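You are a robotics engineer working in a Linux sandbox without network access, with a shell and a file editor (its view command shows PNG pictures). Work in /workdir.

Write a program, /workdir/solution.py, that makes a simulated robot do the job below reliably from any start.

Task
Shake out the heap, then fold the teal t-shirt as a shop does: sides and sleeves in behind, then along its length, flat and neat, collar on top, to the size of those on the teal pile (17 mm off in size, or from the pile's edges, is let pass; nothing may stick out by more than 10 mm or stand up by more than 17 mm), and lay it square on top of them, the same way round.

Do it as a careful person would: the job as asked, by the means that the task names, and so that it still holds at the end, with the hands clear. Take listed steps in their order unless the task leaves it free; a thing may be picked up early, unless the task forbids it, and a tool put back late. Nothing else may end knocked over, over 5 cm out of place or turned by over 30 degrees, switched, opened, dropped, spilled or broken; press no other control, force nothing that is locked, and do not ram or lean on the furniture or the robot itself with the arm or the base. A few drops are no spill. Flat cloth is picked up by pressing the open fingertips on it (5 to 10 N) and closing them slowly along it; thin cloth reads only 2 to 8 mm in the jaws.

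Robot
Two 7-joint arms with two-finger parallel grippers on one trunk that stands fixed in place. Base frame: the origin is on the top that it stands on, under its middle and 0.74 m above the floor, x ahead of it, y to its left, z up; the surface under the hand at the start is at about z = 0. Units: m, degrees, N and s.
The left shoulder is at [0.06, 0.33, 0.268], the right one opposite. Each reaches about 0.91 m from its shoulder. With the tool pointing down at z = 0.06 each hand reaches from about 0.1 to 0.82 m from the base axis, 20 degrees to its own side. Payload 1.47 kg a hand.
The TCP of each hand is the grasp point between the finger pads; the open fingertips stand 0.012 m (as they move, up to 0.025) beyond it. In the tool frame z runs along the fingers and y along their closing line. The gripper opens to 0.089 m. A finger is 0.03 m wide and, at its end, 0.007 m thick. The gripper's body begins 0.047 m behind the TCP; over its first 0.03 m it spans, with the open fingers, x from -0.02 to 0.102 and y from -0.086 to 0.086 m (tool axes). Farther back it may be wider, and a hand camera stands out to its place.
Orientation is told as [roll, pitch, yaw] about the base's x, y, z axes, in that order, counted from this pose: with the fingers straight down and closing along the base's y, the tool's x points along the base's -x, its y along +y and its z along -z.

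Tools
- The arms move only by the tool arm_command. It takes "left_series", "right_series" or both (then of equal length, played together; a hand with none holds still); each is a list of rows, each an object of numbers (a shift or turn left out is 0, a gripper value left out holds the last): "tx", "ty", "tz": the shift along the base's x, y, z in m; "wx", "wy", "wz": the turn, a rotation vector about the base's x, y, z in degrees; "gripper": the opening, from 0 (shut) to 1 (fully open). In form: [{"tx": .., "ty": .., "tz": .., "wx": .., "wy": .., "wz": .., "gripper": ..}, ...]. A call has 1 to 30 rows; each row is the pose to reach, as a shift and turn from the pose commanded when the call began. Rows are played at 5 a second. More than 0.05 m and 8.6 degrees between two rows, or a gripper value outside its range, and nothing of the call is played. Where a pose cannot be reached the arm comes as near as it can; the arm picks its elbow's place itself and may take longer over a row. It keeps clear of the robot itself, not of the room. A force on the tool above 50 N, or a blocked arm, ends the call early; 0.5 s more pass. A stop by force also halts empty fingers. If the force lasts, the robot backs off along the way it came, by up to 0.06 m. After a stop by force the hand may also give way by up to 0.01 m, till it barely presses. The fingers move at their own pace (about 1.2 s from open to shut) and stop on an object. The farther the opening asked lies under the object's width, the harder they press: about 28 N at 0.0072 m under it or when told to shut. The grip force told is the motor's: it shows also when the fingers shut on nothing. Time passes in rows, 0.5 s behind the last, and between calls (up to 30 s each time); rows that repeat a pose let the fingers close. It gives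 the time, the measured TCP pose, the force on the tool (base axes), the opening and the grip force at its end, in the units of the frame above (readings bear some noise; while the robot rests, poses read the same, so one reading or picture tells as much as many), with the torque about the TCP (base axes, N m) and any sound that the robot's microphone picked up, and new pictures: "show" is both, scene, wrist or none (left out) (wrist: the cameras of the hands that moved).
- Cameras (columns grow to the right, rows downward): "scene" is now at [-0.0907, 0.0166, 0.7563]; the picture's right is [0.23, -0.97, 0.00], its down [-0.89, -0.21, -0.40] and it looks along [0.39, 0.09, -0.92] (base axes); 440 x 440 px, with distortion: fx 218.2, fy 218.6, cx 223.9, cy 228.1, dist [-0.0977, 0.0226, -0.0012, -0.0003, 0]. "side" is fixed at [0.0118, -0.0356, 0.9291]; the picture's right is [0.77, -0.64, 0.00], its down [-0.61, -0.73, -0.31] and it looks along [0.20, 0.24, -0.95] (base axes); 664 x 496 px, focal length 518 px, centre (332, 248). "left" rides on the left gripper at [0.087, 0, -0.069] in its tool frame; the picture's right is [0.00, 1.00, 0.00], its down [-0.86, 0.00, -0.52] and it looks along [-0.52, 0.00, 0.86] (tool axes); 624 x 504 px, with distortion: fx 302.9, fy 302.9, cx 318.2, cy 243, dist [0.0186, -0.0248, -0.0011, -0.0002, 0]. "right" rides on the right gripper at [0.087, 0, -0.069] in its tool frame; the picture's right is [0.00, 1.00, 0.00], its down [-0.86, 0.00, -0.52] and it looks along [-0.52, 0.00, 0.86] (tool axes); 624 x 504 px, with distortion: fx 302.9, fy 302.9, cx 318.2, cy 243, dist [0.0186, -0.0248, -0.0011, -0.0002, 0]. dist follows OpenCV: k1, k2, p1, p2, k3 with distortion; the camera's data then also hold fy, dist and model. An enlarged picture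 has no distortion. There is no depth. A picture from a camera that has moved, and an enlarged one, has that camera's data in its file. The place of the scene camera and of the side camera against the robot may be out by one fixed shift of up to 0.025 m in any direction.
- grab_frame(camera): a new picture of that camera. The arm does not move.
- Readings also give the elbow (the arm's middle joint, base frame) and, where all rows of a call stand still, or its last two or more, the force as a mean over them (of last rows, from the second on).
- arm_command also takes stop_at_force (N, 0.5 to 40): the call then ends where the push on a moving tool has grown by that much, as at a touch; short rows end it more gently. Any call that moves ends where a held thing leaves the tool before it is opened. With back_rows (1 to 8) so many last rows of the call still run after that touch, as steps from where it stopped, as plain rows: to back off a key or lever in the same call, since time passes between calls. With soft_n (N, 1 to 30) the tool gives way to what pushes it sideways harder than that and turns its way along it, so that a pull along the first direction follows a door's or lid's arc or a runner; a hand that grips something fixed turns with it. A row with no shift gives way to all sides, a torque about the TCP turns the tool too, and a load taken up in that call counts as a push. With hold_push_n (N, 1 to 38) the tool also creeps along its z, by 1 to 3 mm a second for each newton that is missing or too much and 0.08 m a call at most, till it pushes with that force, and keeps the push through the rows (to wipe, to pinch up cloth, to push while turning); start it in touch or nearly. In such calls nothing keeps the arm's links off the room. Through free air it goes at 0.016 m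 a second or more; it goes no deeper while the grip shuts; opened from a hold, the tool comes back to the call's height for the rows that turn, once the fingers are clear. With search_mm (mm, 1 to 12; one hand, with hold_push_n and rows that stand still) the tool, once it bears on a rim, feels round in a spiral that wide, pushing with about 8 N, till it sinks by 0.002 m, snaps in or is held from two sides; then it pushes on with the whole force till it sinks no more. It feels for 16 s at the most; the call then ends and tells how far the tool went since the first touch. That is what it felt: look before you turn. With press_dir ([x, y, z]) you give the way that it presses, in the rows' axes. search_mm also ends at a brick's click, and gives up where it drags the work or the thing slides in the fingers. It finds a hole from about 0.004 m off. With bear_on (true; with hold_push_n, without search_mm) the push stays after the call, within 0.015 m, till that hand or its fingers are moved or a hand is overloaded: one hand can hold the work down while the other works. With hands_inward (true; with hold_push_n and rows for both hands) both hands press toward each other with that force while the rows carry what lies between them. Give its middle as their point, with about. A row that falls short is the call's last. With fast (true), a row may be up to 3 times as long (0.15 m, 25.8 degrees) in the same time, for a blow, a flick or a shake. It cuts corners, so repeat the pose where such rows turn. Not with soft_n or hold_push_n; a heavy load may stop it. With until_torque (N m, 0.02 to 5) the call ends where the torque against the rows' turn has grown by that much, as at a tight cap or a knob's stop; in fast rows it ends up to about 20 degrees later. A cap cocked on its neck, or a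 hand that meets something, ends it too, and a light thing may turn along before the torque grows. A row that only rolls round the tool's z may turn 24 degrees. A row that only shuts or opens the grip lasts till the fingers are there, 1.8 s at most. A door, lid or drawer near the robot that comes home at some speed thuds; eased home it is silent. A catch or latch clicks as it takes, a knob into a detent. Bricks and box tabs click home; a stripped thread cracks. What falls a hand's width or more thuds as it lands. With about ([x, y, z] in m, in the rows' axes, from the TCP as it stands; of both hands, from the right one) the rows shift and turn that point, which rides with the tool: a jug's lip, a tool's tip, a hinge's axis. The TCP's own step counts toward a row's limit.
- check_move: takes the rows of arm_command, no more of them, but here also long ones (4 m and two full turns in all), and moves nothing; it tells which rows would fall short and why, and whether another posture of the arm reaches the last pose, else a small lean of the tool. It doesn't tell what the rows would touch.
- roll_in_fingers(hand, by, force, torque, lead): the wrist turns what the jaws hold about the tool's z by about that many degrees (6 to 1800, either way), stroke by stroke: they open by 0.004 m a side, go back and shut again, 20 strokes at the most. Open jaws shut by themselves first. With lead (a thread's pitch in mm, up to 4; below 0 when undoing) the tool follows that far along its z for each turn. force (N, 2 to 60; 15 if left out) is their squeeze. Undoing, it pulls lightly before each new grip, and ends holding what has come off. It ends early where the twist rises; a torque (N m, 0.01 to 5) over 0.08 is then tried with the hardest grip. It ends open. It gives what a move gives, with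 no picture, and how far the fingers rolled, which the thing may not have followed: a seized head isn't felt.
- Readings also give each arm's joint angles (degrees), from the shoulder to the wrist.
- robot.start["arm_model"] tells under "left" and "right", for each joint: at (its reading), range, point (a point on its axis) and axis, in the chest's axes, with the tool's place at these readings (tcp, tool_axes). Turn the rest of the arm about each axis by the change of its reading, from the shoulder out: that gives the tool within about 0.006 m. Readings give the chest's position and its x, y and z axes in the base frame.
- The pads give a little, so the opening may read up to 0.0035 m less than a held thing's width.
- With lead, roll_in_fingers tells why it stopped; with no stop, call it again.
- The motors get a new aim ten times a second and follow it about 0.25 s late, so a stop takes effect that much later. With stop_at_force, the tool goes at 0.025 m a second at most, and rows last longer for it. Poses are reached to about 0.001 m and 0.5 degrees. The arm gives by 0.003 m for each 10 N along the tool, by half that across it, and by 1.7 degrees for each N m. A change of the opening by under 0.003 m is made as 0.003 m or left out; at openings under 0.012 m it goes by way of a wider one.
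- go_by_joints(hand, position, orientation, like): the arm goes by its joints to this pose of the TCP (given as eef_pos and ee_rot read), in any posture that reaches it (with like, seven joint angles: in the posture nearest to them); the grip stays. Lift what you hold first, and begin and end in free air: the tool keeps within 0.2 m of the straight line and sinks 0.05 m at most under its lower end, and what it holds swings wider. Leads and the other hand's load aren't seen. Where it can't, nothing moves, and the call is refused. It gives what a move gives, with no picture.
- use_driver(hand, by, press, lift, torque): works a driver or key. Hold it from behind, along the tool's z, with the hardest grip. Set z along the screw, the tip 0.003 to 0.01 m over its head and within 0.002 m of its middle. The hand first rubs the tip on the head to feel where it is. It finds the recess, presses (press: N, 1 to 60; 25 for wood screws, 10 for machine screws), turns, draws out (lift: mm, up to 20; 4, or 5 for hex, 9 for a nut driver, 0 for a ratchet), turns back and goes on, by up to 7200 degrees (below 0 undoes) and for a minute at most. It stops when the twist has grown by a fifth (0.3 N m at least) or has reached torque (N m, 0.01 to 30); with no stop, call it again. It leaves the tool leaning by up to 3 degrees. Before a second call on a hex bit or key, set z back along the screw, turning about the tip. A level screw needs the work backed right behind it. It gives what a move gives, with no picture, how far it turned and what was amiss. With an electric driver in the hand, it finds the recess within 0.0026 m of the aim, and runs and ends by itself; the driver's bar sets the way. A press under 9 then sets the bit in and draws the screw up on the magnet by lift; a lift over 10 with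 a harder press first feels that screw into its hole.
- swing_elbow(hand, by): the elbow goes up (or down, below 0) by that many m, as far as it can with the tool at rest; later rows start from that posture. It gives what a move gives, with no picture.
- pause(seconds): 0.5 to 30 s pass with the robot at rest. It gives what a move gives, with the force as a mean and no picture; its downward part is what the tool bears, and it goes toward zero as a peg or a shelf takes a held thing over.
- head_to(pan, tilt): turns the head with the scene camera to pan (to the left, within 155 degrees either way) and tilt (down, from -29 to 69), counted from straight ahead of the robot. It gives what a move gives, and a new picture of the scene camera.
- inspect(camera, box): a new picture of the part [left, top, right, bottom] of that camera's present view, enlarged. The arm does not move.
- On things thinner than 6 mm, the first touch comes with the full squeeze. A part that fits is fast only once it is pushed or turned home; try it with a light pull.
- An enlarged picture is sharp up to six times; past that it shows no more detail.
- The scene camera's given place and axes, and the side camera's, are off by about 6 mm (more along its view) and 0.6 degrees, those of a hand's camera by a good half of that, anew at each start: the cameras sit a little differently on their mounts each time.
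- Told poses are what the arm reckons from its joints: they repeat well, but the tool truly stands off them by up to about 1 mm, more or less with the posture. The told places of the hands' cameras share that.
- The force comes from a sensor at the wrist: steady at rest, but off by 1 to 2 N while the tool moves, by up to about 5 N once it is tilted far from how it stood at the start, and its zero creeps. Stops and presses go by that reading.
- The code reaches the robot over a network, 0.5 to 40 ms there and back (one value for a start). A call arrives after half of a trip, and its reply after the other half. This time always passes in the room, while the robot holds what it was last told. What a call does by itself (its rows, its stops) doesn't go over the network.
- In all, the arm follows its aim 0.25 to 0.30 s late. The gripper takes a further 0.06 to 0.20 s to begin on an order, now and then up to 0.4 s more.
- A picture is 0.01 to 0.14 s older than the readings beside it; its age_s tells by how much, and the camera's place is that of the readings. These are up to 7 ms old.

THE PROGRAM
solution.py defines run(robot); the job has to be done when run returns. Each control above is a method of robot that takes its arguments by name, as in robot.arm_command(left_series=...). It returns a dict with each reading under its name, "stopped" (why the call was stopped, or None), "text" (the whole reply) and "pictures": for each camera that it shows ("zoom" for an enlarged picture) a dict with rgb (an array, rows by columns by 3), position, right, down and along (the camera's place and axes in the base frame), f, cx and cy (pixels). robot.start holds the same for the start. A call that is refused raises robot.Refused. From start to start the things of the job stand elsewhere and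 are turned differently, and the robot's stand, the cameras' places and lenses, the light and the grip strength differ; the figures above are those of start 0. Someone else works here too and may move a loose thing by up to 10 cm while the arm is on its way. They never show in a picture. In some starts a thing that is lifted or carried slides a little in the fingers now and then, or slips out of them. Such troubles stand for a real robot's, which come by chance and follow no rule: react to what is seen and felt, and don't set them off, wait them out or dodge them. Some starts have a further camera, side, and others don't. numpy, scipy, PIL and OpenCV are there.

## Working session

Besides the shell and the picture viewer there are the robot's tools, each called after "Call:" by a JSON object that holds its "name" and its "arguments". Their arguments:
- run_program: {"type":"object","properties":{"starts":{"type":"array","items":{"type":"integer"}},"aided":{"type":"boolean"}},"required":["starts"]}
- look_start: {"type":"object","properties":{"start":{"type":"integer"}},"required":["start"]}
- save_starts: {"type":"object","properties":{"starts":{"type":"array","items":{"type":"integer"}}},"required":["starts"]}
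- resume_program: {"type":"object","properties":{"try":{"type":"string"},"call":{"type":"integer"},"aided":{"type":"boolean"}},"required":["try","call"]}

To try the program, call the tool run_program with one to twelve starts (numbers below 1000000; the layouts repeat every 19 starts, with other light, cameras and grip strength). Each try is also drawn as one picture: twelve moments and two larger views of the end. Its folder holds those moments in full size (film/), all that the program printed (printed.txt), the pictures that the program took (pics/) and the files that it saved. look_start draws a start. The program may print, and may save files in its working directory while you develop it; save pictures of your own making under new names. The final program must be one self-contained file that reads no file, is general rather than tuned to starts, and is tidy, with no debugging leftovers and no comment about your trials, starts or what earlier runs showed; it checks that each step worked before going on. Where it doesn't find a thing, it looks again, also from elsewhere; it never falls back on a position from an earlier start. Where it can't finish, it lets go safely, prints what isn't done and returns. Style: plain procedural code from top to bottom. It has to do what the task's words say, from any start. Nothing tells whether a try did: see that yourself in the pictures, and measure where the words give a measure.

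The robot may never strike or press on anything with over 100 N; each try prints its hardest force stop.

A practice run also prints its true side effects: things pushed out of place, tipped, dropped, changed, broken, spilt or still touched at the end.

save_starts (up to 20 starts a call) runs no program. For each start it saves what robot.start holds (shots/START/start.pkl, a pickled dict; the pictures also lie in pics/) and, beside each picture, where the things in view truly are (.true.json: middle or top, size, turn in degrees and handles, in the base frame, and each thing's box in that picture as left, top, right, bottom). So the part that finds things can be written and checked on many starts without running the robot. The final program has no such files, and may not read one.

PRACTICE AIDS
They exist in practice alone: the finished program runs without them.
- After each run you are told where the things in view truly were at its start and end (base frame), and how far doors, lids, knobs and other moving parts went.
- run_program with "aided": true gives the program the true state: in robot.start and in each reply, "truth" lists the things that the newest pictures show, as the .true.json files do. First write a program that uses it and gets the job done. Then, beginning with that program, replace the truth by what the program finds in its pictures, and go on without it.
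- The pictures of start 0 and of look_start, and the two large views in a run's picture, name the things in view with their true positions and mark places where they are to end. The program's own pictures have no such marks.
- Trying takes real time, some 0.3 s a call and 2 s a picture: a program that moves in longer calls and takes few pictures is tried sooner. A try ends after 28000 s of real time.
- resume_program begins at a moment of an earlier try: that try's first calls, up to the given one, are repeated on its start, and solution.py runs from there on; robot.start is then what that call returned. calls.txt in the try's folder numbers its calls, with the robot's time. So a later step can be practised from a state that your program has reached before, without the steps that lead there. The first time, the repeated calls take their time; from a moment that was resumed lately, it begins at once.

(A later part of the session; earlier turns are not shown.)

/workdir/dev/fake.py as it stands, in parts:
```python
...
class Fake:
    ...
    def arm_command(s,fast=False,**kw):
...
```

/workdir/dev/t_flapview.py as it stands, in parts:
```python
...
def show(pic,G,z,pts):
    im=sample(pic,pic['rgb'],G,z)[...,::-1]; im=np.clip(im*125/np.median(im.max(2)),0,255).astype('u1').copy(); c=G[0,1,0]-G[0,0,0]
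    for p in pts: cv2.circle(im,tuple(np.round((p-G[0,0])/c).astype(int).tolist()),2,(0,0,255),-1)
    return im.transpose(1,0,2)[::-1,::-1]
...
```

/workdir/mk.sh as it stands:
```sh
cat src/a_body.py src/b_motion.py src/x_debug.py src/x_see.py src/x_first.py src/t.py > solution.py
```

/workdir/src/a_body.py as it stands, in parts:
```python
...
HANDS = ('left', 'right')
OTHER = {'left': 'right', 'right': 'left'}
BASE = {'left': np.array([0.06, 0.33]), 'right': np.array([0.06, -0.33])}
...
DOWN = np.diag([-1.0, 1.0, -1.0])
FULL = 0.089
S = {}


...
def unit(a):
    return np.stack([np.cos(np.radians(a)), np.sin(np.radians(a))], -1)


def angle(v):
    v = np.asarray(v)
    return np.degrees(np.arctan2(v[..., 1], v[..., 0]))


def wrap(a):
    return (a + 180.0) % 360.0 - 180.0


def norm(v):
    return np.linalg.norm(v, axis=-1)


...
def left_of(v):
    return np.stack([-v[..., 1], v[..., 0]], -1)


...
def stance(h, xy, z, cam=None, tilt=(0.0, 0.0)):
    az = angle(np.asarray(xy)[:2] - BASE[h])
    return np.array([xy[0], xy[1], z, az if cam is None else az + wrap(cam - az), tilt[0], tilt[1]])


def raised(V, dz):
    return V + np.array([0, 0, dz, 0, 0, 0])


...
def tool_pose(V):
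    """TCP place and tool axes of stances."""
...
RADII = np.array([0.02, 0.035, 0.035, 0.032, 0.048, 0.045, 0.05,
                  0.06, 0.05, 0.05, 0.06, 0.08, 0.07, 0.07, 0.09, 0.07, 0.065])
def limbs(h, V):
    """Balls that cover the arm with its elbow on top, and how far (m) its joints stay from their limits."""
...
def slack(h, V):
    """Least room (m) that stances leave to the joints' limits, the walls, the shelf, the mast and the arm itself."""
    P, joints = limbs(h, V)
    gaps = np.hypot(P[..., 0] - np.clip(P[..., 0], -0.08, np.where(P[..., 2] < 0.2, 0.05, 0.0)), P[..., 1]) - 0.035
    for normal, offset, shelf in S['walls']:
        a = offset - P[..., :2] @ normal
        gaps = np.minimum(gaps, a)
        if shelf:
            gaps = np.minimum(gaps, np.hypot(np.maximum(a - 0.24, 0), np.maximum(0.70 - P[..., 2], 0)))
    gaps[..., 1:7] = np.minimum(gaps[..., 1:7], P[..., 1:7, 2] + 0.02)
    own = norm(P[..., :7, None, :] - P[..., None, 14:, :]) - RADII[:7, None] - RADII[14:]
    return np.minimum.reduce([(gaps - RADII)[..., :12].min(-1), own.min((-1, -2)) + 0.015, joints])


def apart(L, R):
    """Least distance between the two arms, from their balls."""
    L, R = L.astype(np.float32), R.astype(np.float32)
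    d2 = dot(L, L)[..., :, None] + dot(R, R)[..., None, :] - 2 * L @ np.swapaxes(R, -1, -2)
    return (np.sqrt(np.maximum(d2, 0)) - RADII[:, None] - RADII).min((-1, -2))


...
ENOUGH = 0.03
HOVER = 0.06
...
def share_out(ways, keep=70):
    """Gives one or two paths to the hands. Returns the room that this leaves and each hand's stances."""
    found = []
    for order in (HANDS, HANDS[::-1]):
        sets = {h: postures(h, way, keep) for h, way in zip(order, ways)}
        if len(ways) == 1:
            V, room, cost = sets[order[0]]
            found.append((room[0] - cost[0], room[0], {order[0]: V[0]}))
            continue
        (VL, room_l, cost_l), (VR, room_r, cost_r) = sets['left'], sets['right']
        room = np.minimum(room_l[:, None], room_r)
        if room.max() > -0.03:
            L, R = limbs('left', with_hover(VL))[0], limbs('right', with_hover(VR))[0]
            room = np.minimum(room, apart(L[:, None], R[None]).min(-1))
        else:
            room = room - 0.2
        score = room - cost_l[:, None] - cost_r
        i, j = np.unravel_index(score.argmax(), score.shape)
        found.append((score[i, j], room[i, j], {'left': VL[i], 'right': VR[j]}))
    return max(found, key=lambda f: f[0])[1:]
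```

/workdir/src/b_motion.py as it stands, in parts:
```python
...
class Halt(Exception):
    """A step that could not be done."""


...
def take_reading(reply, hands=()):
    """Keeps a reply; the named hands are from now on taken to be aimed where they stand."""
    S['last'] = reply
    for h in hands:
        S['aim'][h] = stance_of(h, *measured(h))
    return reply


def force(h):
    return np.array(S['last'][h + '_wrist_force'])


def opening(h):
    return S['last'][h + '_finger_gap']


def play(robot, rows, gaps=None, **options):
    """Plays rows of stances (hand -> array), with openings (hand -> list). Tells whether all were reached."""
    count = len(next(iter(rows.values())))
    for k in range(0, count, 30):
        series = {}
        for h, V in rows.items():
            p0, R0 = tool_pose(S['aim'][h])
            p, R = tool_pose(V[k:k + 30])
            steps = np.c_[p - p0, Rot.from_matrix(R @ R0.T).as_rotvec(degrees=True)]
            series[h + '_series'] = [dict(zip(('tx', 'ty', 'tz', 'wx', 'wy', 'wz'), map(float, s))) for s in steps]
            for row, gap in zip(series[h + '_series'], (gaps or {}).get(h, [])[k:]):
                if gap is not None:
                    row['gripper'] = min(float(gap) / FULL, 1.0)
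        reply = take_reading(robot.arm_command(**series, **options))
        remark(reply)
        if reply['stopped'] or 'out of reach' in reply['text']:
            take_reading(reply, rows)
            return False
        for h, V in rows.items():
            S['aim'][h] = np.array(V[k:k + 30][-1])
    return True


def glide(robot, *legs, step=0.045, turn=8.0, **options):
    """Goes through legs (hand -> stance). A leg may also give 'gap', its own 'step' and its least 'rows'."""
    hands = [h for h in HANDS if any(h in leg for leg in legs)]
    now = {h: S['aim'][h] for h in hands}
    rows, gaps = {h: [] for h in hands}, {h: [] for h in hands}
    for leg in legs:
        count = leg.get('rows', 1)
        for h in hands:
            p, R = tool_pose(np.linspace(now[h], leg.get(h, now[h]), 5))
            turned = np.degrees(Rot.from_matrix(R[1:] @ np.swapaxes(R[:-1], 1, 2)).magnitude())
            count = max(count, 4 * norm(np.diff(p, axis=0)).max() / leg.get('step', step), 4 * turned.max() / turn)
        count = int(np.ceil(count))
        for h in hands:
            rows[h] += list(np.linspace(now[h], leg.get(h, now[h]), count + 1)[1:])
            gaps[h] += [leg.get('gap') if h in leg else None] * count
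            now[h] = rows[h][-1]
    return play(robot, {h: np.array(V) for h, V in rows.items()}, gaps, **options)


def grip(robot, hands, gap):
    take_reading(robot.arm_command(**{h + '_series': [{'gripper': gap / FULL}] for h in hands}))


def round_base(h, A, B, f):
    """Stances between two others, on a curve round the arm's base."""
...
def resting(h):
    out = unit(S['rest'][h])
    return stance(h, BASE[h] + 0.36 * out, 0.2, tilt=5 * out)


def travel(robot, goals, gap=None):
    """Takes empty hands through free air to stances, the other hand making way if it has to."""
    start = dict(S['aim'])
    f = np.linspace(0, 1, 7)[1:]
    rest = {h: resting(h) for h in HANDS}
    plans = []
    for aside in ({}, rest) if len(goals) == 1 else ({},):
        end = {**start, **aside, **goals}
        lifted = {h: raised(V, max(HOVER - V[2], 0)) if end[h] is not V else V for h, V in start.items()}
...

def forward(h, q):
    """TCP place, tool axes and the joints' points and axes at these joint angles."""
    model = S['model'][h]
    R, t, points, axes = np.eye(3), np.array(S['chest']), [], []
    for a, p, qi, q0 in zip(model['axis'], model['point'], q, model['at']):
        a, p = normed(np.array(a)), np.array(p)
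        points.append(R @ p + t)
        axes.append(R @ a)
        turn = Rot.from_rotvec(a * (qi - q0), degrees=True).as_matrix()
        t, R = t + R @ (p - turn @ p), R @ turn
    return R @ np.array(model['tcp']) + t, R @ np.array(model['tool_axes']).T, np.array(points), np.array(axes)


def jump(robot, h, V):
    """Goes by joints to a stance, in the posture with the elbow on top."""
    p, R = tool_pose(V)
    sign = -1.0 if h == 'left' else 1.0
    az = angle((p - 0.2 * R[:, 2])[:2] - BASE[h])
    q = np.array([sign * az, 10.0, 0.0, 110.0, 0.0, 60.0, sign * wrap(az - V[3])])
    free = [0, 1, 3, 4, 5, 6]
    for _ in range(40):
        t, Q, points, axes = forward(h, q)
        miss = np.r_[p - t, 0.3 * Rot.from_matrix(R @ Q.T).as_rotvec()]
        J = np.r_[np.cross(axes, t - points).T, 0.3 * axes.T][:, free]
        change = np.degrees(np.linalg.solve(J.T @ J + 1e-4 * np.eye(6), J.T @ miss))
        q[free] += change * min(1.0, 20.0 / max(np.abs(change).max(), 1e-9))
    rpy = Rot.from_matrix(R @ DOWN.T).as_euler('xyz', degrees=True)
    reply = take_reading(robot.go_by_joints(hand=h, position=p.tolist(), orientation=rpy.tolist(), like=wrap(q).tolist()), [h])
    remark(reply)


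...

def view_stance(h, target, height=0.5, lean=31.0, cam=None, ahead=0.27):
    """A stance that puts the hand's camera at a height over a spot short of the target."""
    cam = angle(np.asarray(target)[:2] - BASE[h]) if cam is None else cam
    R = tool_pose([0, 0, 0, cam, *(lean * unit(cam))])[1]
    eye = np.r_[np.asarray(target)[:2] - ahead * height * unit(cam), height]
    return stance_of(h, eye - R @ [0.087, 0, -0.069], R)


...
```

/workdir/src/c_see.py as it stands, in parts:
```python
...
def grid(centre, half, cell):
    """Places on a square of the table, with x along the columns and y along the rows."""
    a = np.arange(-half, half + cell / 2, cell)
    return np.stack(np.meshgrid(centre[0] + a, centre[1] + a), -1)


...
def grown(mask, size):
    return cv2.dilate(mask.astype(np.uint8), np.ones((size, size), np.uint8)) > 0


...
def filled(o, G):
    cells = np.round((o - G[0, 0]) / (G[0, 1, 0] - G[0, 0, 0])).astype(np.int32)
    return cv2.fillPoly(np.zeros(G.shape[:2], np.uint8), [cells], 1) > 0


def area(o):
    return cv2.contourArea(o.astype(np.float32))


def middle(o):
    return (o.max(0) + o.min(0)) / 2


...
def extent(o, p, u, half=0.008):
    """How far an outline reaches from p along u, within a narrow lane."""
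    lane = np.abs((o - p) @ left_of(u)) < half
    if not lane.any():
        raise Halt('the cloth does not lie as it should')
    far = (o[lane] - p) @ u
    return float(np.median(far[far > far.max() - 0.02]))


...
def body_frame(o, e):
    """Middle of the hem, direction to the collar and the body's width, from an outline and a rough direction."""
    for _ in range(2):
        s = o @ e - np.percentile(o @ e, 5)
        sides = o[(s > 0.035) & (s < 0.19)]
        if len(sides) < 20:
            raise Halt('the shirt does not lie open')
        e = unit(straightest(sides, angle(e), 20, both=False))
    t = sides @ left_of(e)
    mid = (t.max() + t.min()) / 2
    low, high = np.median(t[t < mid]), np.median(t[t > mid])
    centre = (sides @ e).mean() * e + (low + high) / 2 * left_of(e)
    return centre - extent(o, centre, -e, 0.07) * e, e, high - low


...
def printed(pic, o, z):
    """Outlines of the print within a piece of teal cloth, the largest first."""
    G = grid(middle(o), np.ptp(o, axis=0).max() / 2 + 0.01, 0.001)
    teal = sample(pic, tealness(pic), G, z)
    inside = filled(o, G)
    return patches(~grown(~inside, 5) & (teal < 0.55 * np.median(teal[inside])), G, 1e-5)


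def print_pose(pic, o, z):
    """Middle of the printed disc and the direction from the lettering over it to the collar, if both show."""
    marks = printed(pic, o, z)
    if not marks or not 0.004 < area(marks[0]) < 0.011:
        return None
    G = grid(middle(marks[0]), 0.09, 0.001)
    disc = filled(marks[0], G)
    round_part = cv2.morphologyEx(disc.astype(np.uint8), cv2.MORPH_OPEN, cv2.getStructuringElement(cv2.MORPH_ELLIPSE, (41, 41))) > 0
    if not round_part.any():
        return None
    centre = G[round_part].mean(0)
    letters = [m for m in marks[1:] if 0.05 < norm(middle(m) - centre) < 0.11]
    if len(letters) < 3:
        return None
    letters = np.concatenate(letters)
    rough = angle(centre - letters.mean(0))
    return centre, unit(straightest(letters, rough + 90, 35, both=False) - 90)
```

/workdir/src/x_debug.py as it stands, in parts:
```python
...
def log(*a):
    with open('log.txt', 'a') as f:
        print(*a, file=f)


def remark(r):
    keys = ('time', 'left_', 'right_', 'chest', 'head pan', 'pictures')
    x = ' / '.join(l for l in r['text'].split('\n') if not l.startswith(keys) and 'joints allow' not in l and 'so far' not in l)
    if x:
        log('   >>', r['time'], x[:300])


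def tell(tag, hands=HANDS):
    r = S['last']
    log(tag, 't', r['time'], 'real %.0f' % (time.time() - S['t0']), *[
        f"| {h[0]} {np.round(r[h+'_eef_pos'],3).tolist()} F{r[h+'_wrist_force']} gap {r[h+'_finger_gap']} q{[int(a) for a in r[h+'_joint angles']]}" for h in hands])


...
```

View /tmp/a.png

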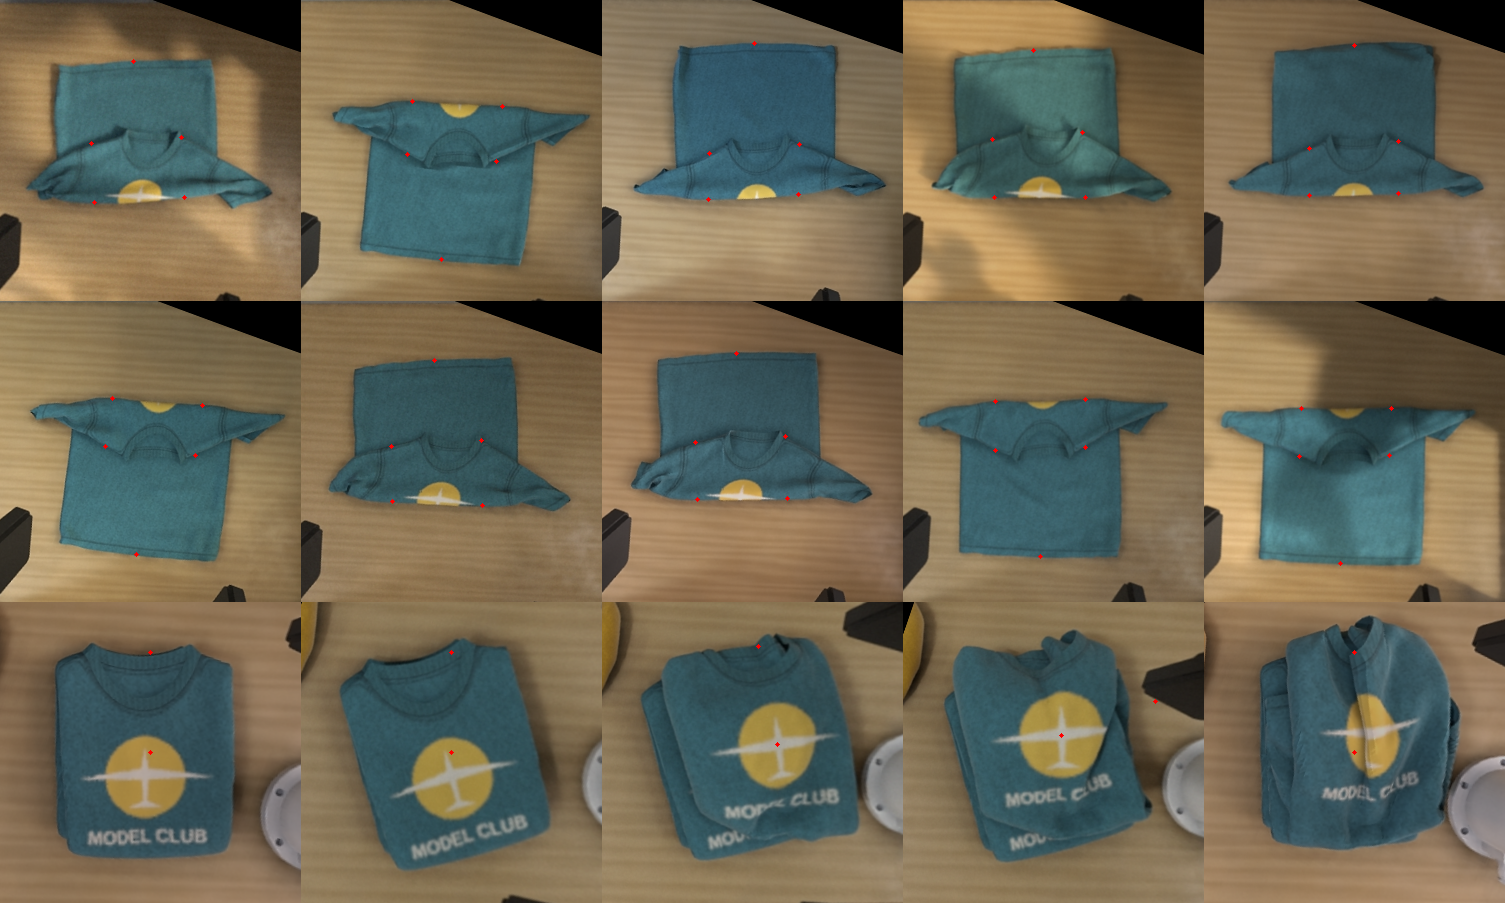

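```bash
cd /workdir; python3 - <<'E'
s=open('src/c_see.py').read()
a=s.index('def print_pose')
s=s[:a]+'''def print_pose(pic, o, z):
    """Middle of the printed disc and the direction from the lettering over it to the collar, if they show."""
    marks = printed(pic, o, z)
    if len(marks) < 2 or not 0.004 < area(marks[0]) < 0.011:
        return None
    G = grid(middle(marks[0]), 0.09, 0.001)
    emblem = filled(marks[0], G)
    disc = cv2.morphologyEx(emblem.astype(np.uint8), cv2.MORPH_OPEN, cv2.getStructuringElement(cv2.MORPH_ELLIPSE, (51, 51))) > 0
    wings = G[emblem & ~grown(disc, 11)]
    if not disc.any() or len(wings) < 30:
        return None
    centre = G[disc].mean(0)
    up = np.linalg.svd(wings - wings.mean(0), full_matrices=False)[2][1]
    return centre, up * np.sign((centre - middle(marks[1])) @ up)
'''
s=s.replace('''    lane = np.abs((o - p) @ left_of(u)) < half
    if not lane.any():
        raise Halt(''','''    lane = np.abs((o - p) @ left_of(u)) < half
    if not lane.any():
        raise Spoilt(''').replace("raise Halt('the shirt does not lie open')","raise Spoilt('the shirt does not lie open')")
open('src/c_see.py','w').write(s)

s=open('src/b_motion.py').read()
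s=s.replace('''    """A step that could not be done."""
''','''    """A move or a grasp did not come off; the step may be tried again."""


class Spoilt(Exception):
    """The shirt does not lie as a step needs it; it has to be shaken out anew."""
''')
a=s.index('def play'); b=s.index('def glide')
s=s[:a]+'''def play(robot, rows, gaps, **options):
    """Plays rows of stances (hand -> array) with their openings (hand -> list)."""
    count, k = len(next(iter(rows.values()))), 0
    while k < count:
        series = {}
        for h, V in rows.items():
            p0, R0 = tool_pose(S['aim'][h])
            p, R = tool_pose(V[k:k + 30])
            steps = np.c_[p - p0, Rot.from_matrix(R @ R0.T).as_rotvec(degrees=True)]
            series[h + '_series'] = [dict(zip(('tx', 'ty', 'tz', 'wx', 'wy', 'wz'), map(float, s))) for s in steps]
            for row, gap in zip(series[h + '_series'], gaps[h][k:]):
                if gap is not None:
                    row['gripper'] = min(float(gap) / FULL, 1.0)
        reply = take_reading(robot.arm_command(**series, **options))
        remark(reply)  #dbg
        if reply['stopped'] or 'out of reach' in reply['text']:
            take_reading(reply, rows)
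            if 'left the tool' not in str(reply['stopped']):
                raise Halt('an arm was stopped')
            behind = sum(norm(V[k:k + 30, :3] - S['aim'][h][:3]) + np.abs(wrap(V[k:k + 30, 3] - S['aim'][h][3])) / 200 for h, V in rows.items())
            k += int(behind.argmin())
            for h, V in rows.items():
                S['aim'][h][3] = V[k, 3] + wrap(S['aim'][h][3] - V[k, 3])
            raise Slip([dict({h: V[i] for h, V in rows.items()}, gap=next(iter(gaps.values()))[i]) for i in range(k, count)])
        for h, V in rows.items():
            S['aim'][h] = np.array(V[k:k + 30][-1])
        k += 30


'''+s[b:]
s=s.replace('''class Spoilt(Exception):''','''class Slip(Halt):
    """The cloth left a hand on the way; holds the legs that were still to go."""


class Spoilt(Exception):''')
s=s.replace("    return play(robot, {h: np.array(V)","    play(robot, {h: np.array(V)")
a=s.index('def travel'); b=s.index('def forward')
s=s[:a]+'''def raise_elbow(robot, h):
    """Brings an elbow that has swung aside back on top."""
    elbow = limbs(h, S['aim'][h])[0][11]
    if norm(np.array(S['last'][h + '_elbow']) - elbow) > 0.07:
        log('   elbow', h, np.round(elbow, 2), S['last'][h + '_elbow'], S['last']['time'])  #dbg
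        try:
            take_reading(robot.swing_elbow(hand=h, by=0.2))
            log('      ->', S['last'][h + '_elbow'], S['last']['time'], S['last'][h + '_joint angles'])  #dbg
        except robot.Refused as why:
            log('      refused', why)  #dbg
            pass


def travel(robot, goals, gap=None):
    """Takes empty hands through free air to stances, the other hand making way if it has to."""
    start = dict(S['aim'])
    goals = {h: V for h, V in goals.items() if np.abs(V - start[h]).max() > 1e-6} or goals
    f = np.linspace(0, 1, 7)[1:]
    rest = {h: resting(h) for h in HANDS}
    plans = []
    for aside in ({}, rest) if len(goals) == 1 else ({},):
        end = {**start, **aside, **goals}
        lifted = {h: raised(V, max(HOVER - V[2], 0)) if end[h] is not V else V for h, V in start.items()}
        plans.append([lifted, end])
        for h in HANDS:
            o = OTHER[h]
            plans.append([lifted, {h: end[h], o: lifted[o]}, end])
            plans.append([lifted, {h: rest[h], o: end[o]}, end])
            plans.append([lifted, {h: rest[h], o: lifted[o]}, {h: rest[h], o: end[o]}, end])
    best = None
    for plan in plans:
        ways = {h: np.concatenate([round_base(h, a[h], b[h], f) for a, b in zip(plan, plan[1:])]) for h in HANDS}
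        between = apart(*(limbs(h, ways[h])[0] for h in HANDS))
        room = np.minimum.reduce([slack(h, ways[h]) for h in HANDS] + [between])
        length = np.maximum(*(norm(np.diff(ways[h][:, :3], axis=0)) for h in HANDS)).sum()
        score = min(room.min(), ENOUGH) + 0.3 * min(room[-1], ENOUGH) + 0.1 * min(between[1:-2].min(), 0.08) - 0.005 * length - 0.001 * len(plan)
        if best is None or score > best[0]:
            best = score, plan, ways, room.min()
    _, plan, ways, room = best
    if room < 0.005: log('   travel room', round(room, 3), len(plan))  #dbg
    moving = [h for h in HANDS if np.abs(ways[h] - start[h]).max() > 1e-6] or list(goals)
    marks = {h: np.vstack([plan[0][h], ways[h]])[::2] for h in moving}
    for h in moving:
        marks[h][:, 3] = np.unwrap(marks[h][:, 3], period=360)
        if norm(marks[h][:, :3] - start[h][:3]).max() > 0.12:
            raise_elbow(robot, h)
    legs = [dict({h: marks[h][i] for h in moving}, gap=gap if i else None) for i in range(len(marks[moving[0]]))]
    glide(robot, *legs[all(plan[0][h][2] == start[h][2] for h in moving):], step=0.049, turn=8.4)
    for h in moving:
        V = S['aim'][h]
        S['aim'][h] = stance(h, V, V[2], V[3], V[4:])


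'''+s[b:]
s=s.replace("    remark(reply)\n\n\ndef free","    remark(reply)  #dbg\n\n\ndef free").replace("    reply = take_reading(robot.go_by_joints","    take_reading(robot.go_by_joints").replace("like=wrap(q).tolist()), [h])\n    remark(reply)","like=wrap(q).tolist()), [h])\n    remark(S['last'])")
s=s.replace('''    out = unit(S['rest'][h])
''','''    out = unit(30.0 if h == 'left' else -3.0)
''')
a=s.index('def view_stance')
s=s[:a]+'''def viewpoint(target, height, half, hands=HANDS):
    """A hand and a stance from which its camera, at a height, has a free view of what lies within half of the target."""
    options = []
    for h in hands:
        az = angle(target - BASE[h])
        lean, turn = np.array(list(itertools.product(np.arange(-8.0, 46.0, 5.0), np.arange(-60.0, 61.0, 15.0)))).T
        side, ahead = unit(az + turn), np.tan(np.radians(lean - 24 + 17 * half / height))
        V = np.c_[np.zeros((len(lean), 3)), az + turn, lean[:, None] * side]
        p, R = tool_pose(V)
        eye = np.c_[target - (ahead * height)[:, None] * side, np.full(len(lean), height)]
        V[:, :3] = eye - R @ [0.087, 0, -0.069] - p
        balls = limbs(h, V)[0][:, 12:]
        down = np.clip(1 - balls[..., 2:] / height, 0, 1)
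        sight = norm(balls[..., :2] - eye[:, None, :2] - down * (target - eye[:, None, :2])) - RADII[12:] - down[..., 0] * half
        score = np.minimum(slack(h, V), ENOUGH) + 0.3 * np.minimum(sight.min(1), 0) - 0.015 * np.abs(ahead) - 5e-5 * np.abs(turn)
        options.append((score.max() - 0.012 * (h == 'right') - 0.01 * norm(target - BASE[h]), h, V[score.argmax()]))
    _, h, V = max(options, key=lambda option: option[0])
    return h, stance(h, V, V[2], V[3], V[4:])


# ---------------------------------------------------------------- taking and letting go of cloth
def press(robot, spots, push):
    """Comes down from above on stances and corrects their height till each hand bears with this force."""
    zero = {h: force(h)[2] for h in spots}
    aim = dict(spots)
    glide(robot, {h: raised(V, 0.014) for h, V in aim.items()}, dict(aim, rows=2))
    for _ in range(4):
        felt = {h: force(h)[2] - zero[h] for h in spots}
        log('   press', {h[0]: (round(float(felt[h]), 1), round(float(aim[h][2]), 4)) for h in spots})  #dbg
        if all(abs(f - push) < 1.7 for f in felt.values()):
            break
        aim = {h: raised(aim[h], np.clip((f - push) * 0.00055, -0.004, 0.006) - (0.001 if f < 0.7 else 0)) for h, f in felt.items()}
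        glide(robot, dict(aim, rows=2))


def pinch(robot, spots, inward, gap, push=7.0, least=0.0014):
    """Presses the open fingertips on the cloth at stances and shuts them; a hand that misses tries farther inward."""
    travel(robot, {h: raised(V, HOVER) for h, V in spots.items()}, gap)
    S['seen'] = None
    for _ in range(3):
        press(robot, spots, push)
        grip(robot, spots, 0.0)
        tell('pinched', list(spots))  #dbg
        spots = {h: V + np.r_[0.004 * inward[h], 0, 0, 0, 0] for h, V in spots.items() if opening(h) < least}
        if not spots:
            return
        gap, push = gap + 0.008, push + 1.0
        glide(robot, dict({h: raised(S['aim'][h], 0.006) for h in spots}, gap=0.012, rows=2),
              dict({h: raised(V, 0.03) for h, V in spots.items()}, gap=gap, rows=3))
    raise Halt('the fingers did not get hold of the cloth')


def let_go(robot):
    """Opens both hands where they are and takes them to rest."""
    for _ in range(3):
        try:
            take_reading(S['last'], HANDS)
            glide(robot, dict({h: raised(V, 0.004) for h, V in S['aim'].items()}, gap=0.04, rows=3),
                  {h: raised(V, np.clip(0.12 - V[2], 0.004, 0.06)) for h, V in S['aim'].items()})
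            return travel(robot, {h: resting(h) for h in HANDS}, FULL)
        except (Halt, robot.Refused):
            pass
'''
open('src/b_motion.py','w').write(s)

s=open('src/a_body.py').read()
s=s.replace('''    for normal, offset, shelf in S['walls']:
        a = offset - P[..., :2] @ normal
        gaps = np.minimum(gaps, a)
        if shelf:
            gaps = np.minimum(gaps, np.hypot(np.maximum(a - 0.24, 0), np.maximum(0.70 - P[..., 2], 0)))
''','''    for normal, offset, wall in S['edges']:
        if wall:
            a = offset + 0.01 - P[..., :2] @ normal
            gaps = np.minimum.reduce([gaps, a, np.hypot(np.maximum(a - SHELF_DEPTH, 0), np.maximum(SHELF_Z - P[..., 2], 0))])
''').replace("FULL = 0.089\n","FULL = 0.089\nSHELF_Z, SHELF_DEPTH = 0.70, 0.24       # room left along every wall for what hangs on it\n")
s=s.replace('''    """Gives one or two paths to the hands. Returns the room that this leaves and each hand's stances."""''','''    """Gives one or two paths to the hands. Returns the room that this leaves and each hand's stances, in the paths' order."""''')
s=s.replace('''found.append((score[i, j], room[i, j], {'left': VL[i], 'right': VR[j]}))''','''found.append((score[i, j], room[i, j], {h: VL[i] if h == 'left' else VR[j] for h in order}))''')
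open('src/a_body.py','w').write(s)
E
python3 dev/t_flapview.py | sed 's/np.float64//g' | tail -10 | grep start
```

```text
010_start12 [0.1099 0.5346] -178.8 ext [0.083, 0.128, 0.092, 0.089] 0.084 0.0057
011_start13 [0.075 0.551] -164.0 ext [0.084, 0.128, 0.092, 0.087] 0.086 0.0057
011_start13 [0.1087 0.5275] 9.2 ext [0.104, 0.102, 0.121, 0.078] 0.112 0.0057
013_start13 [0.1182 0.5437] 6.7 ext [0.093, 0.116, 0.107, 0.073] 0.106 0.0061
010_start12 [0.135 0.53 ] 0.0 ext [0.128, 0.097, 0.093, 0.104] 0.139 0.0039
```

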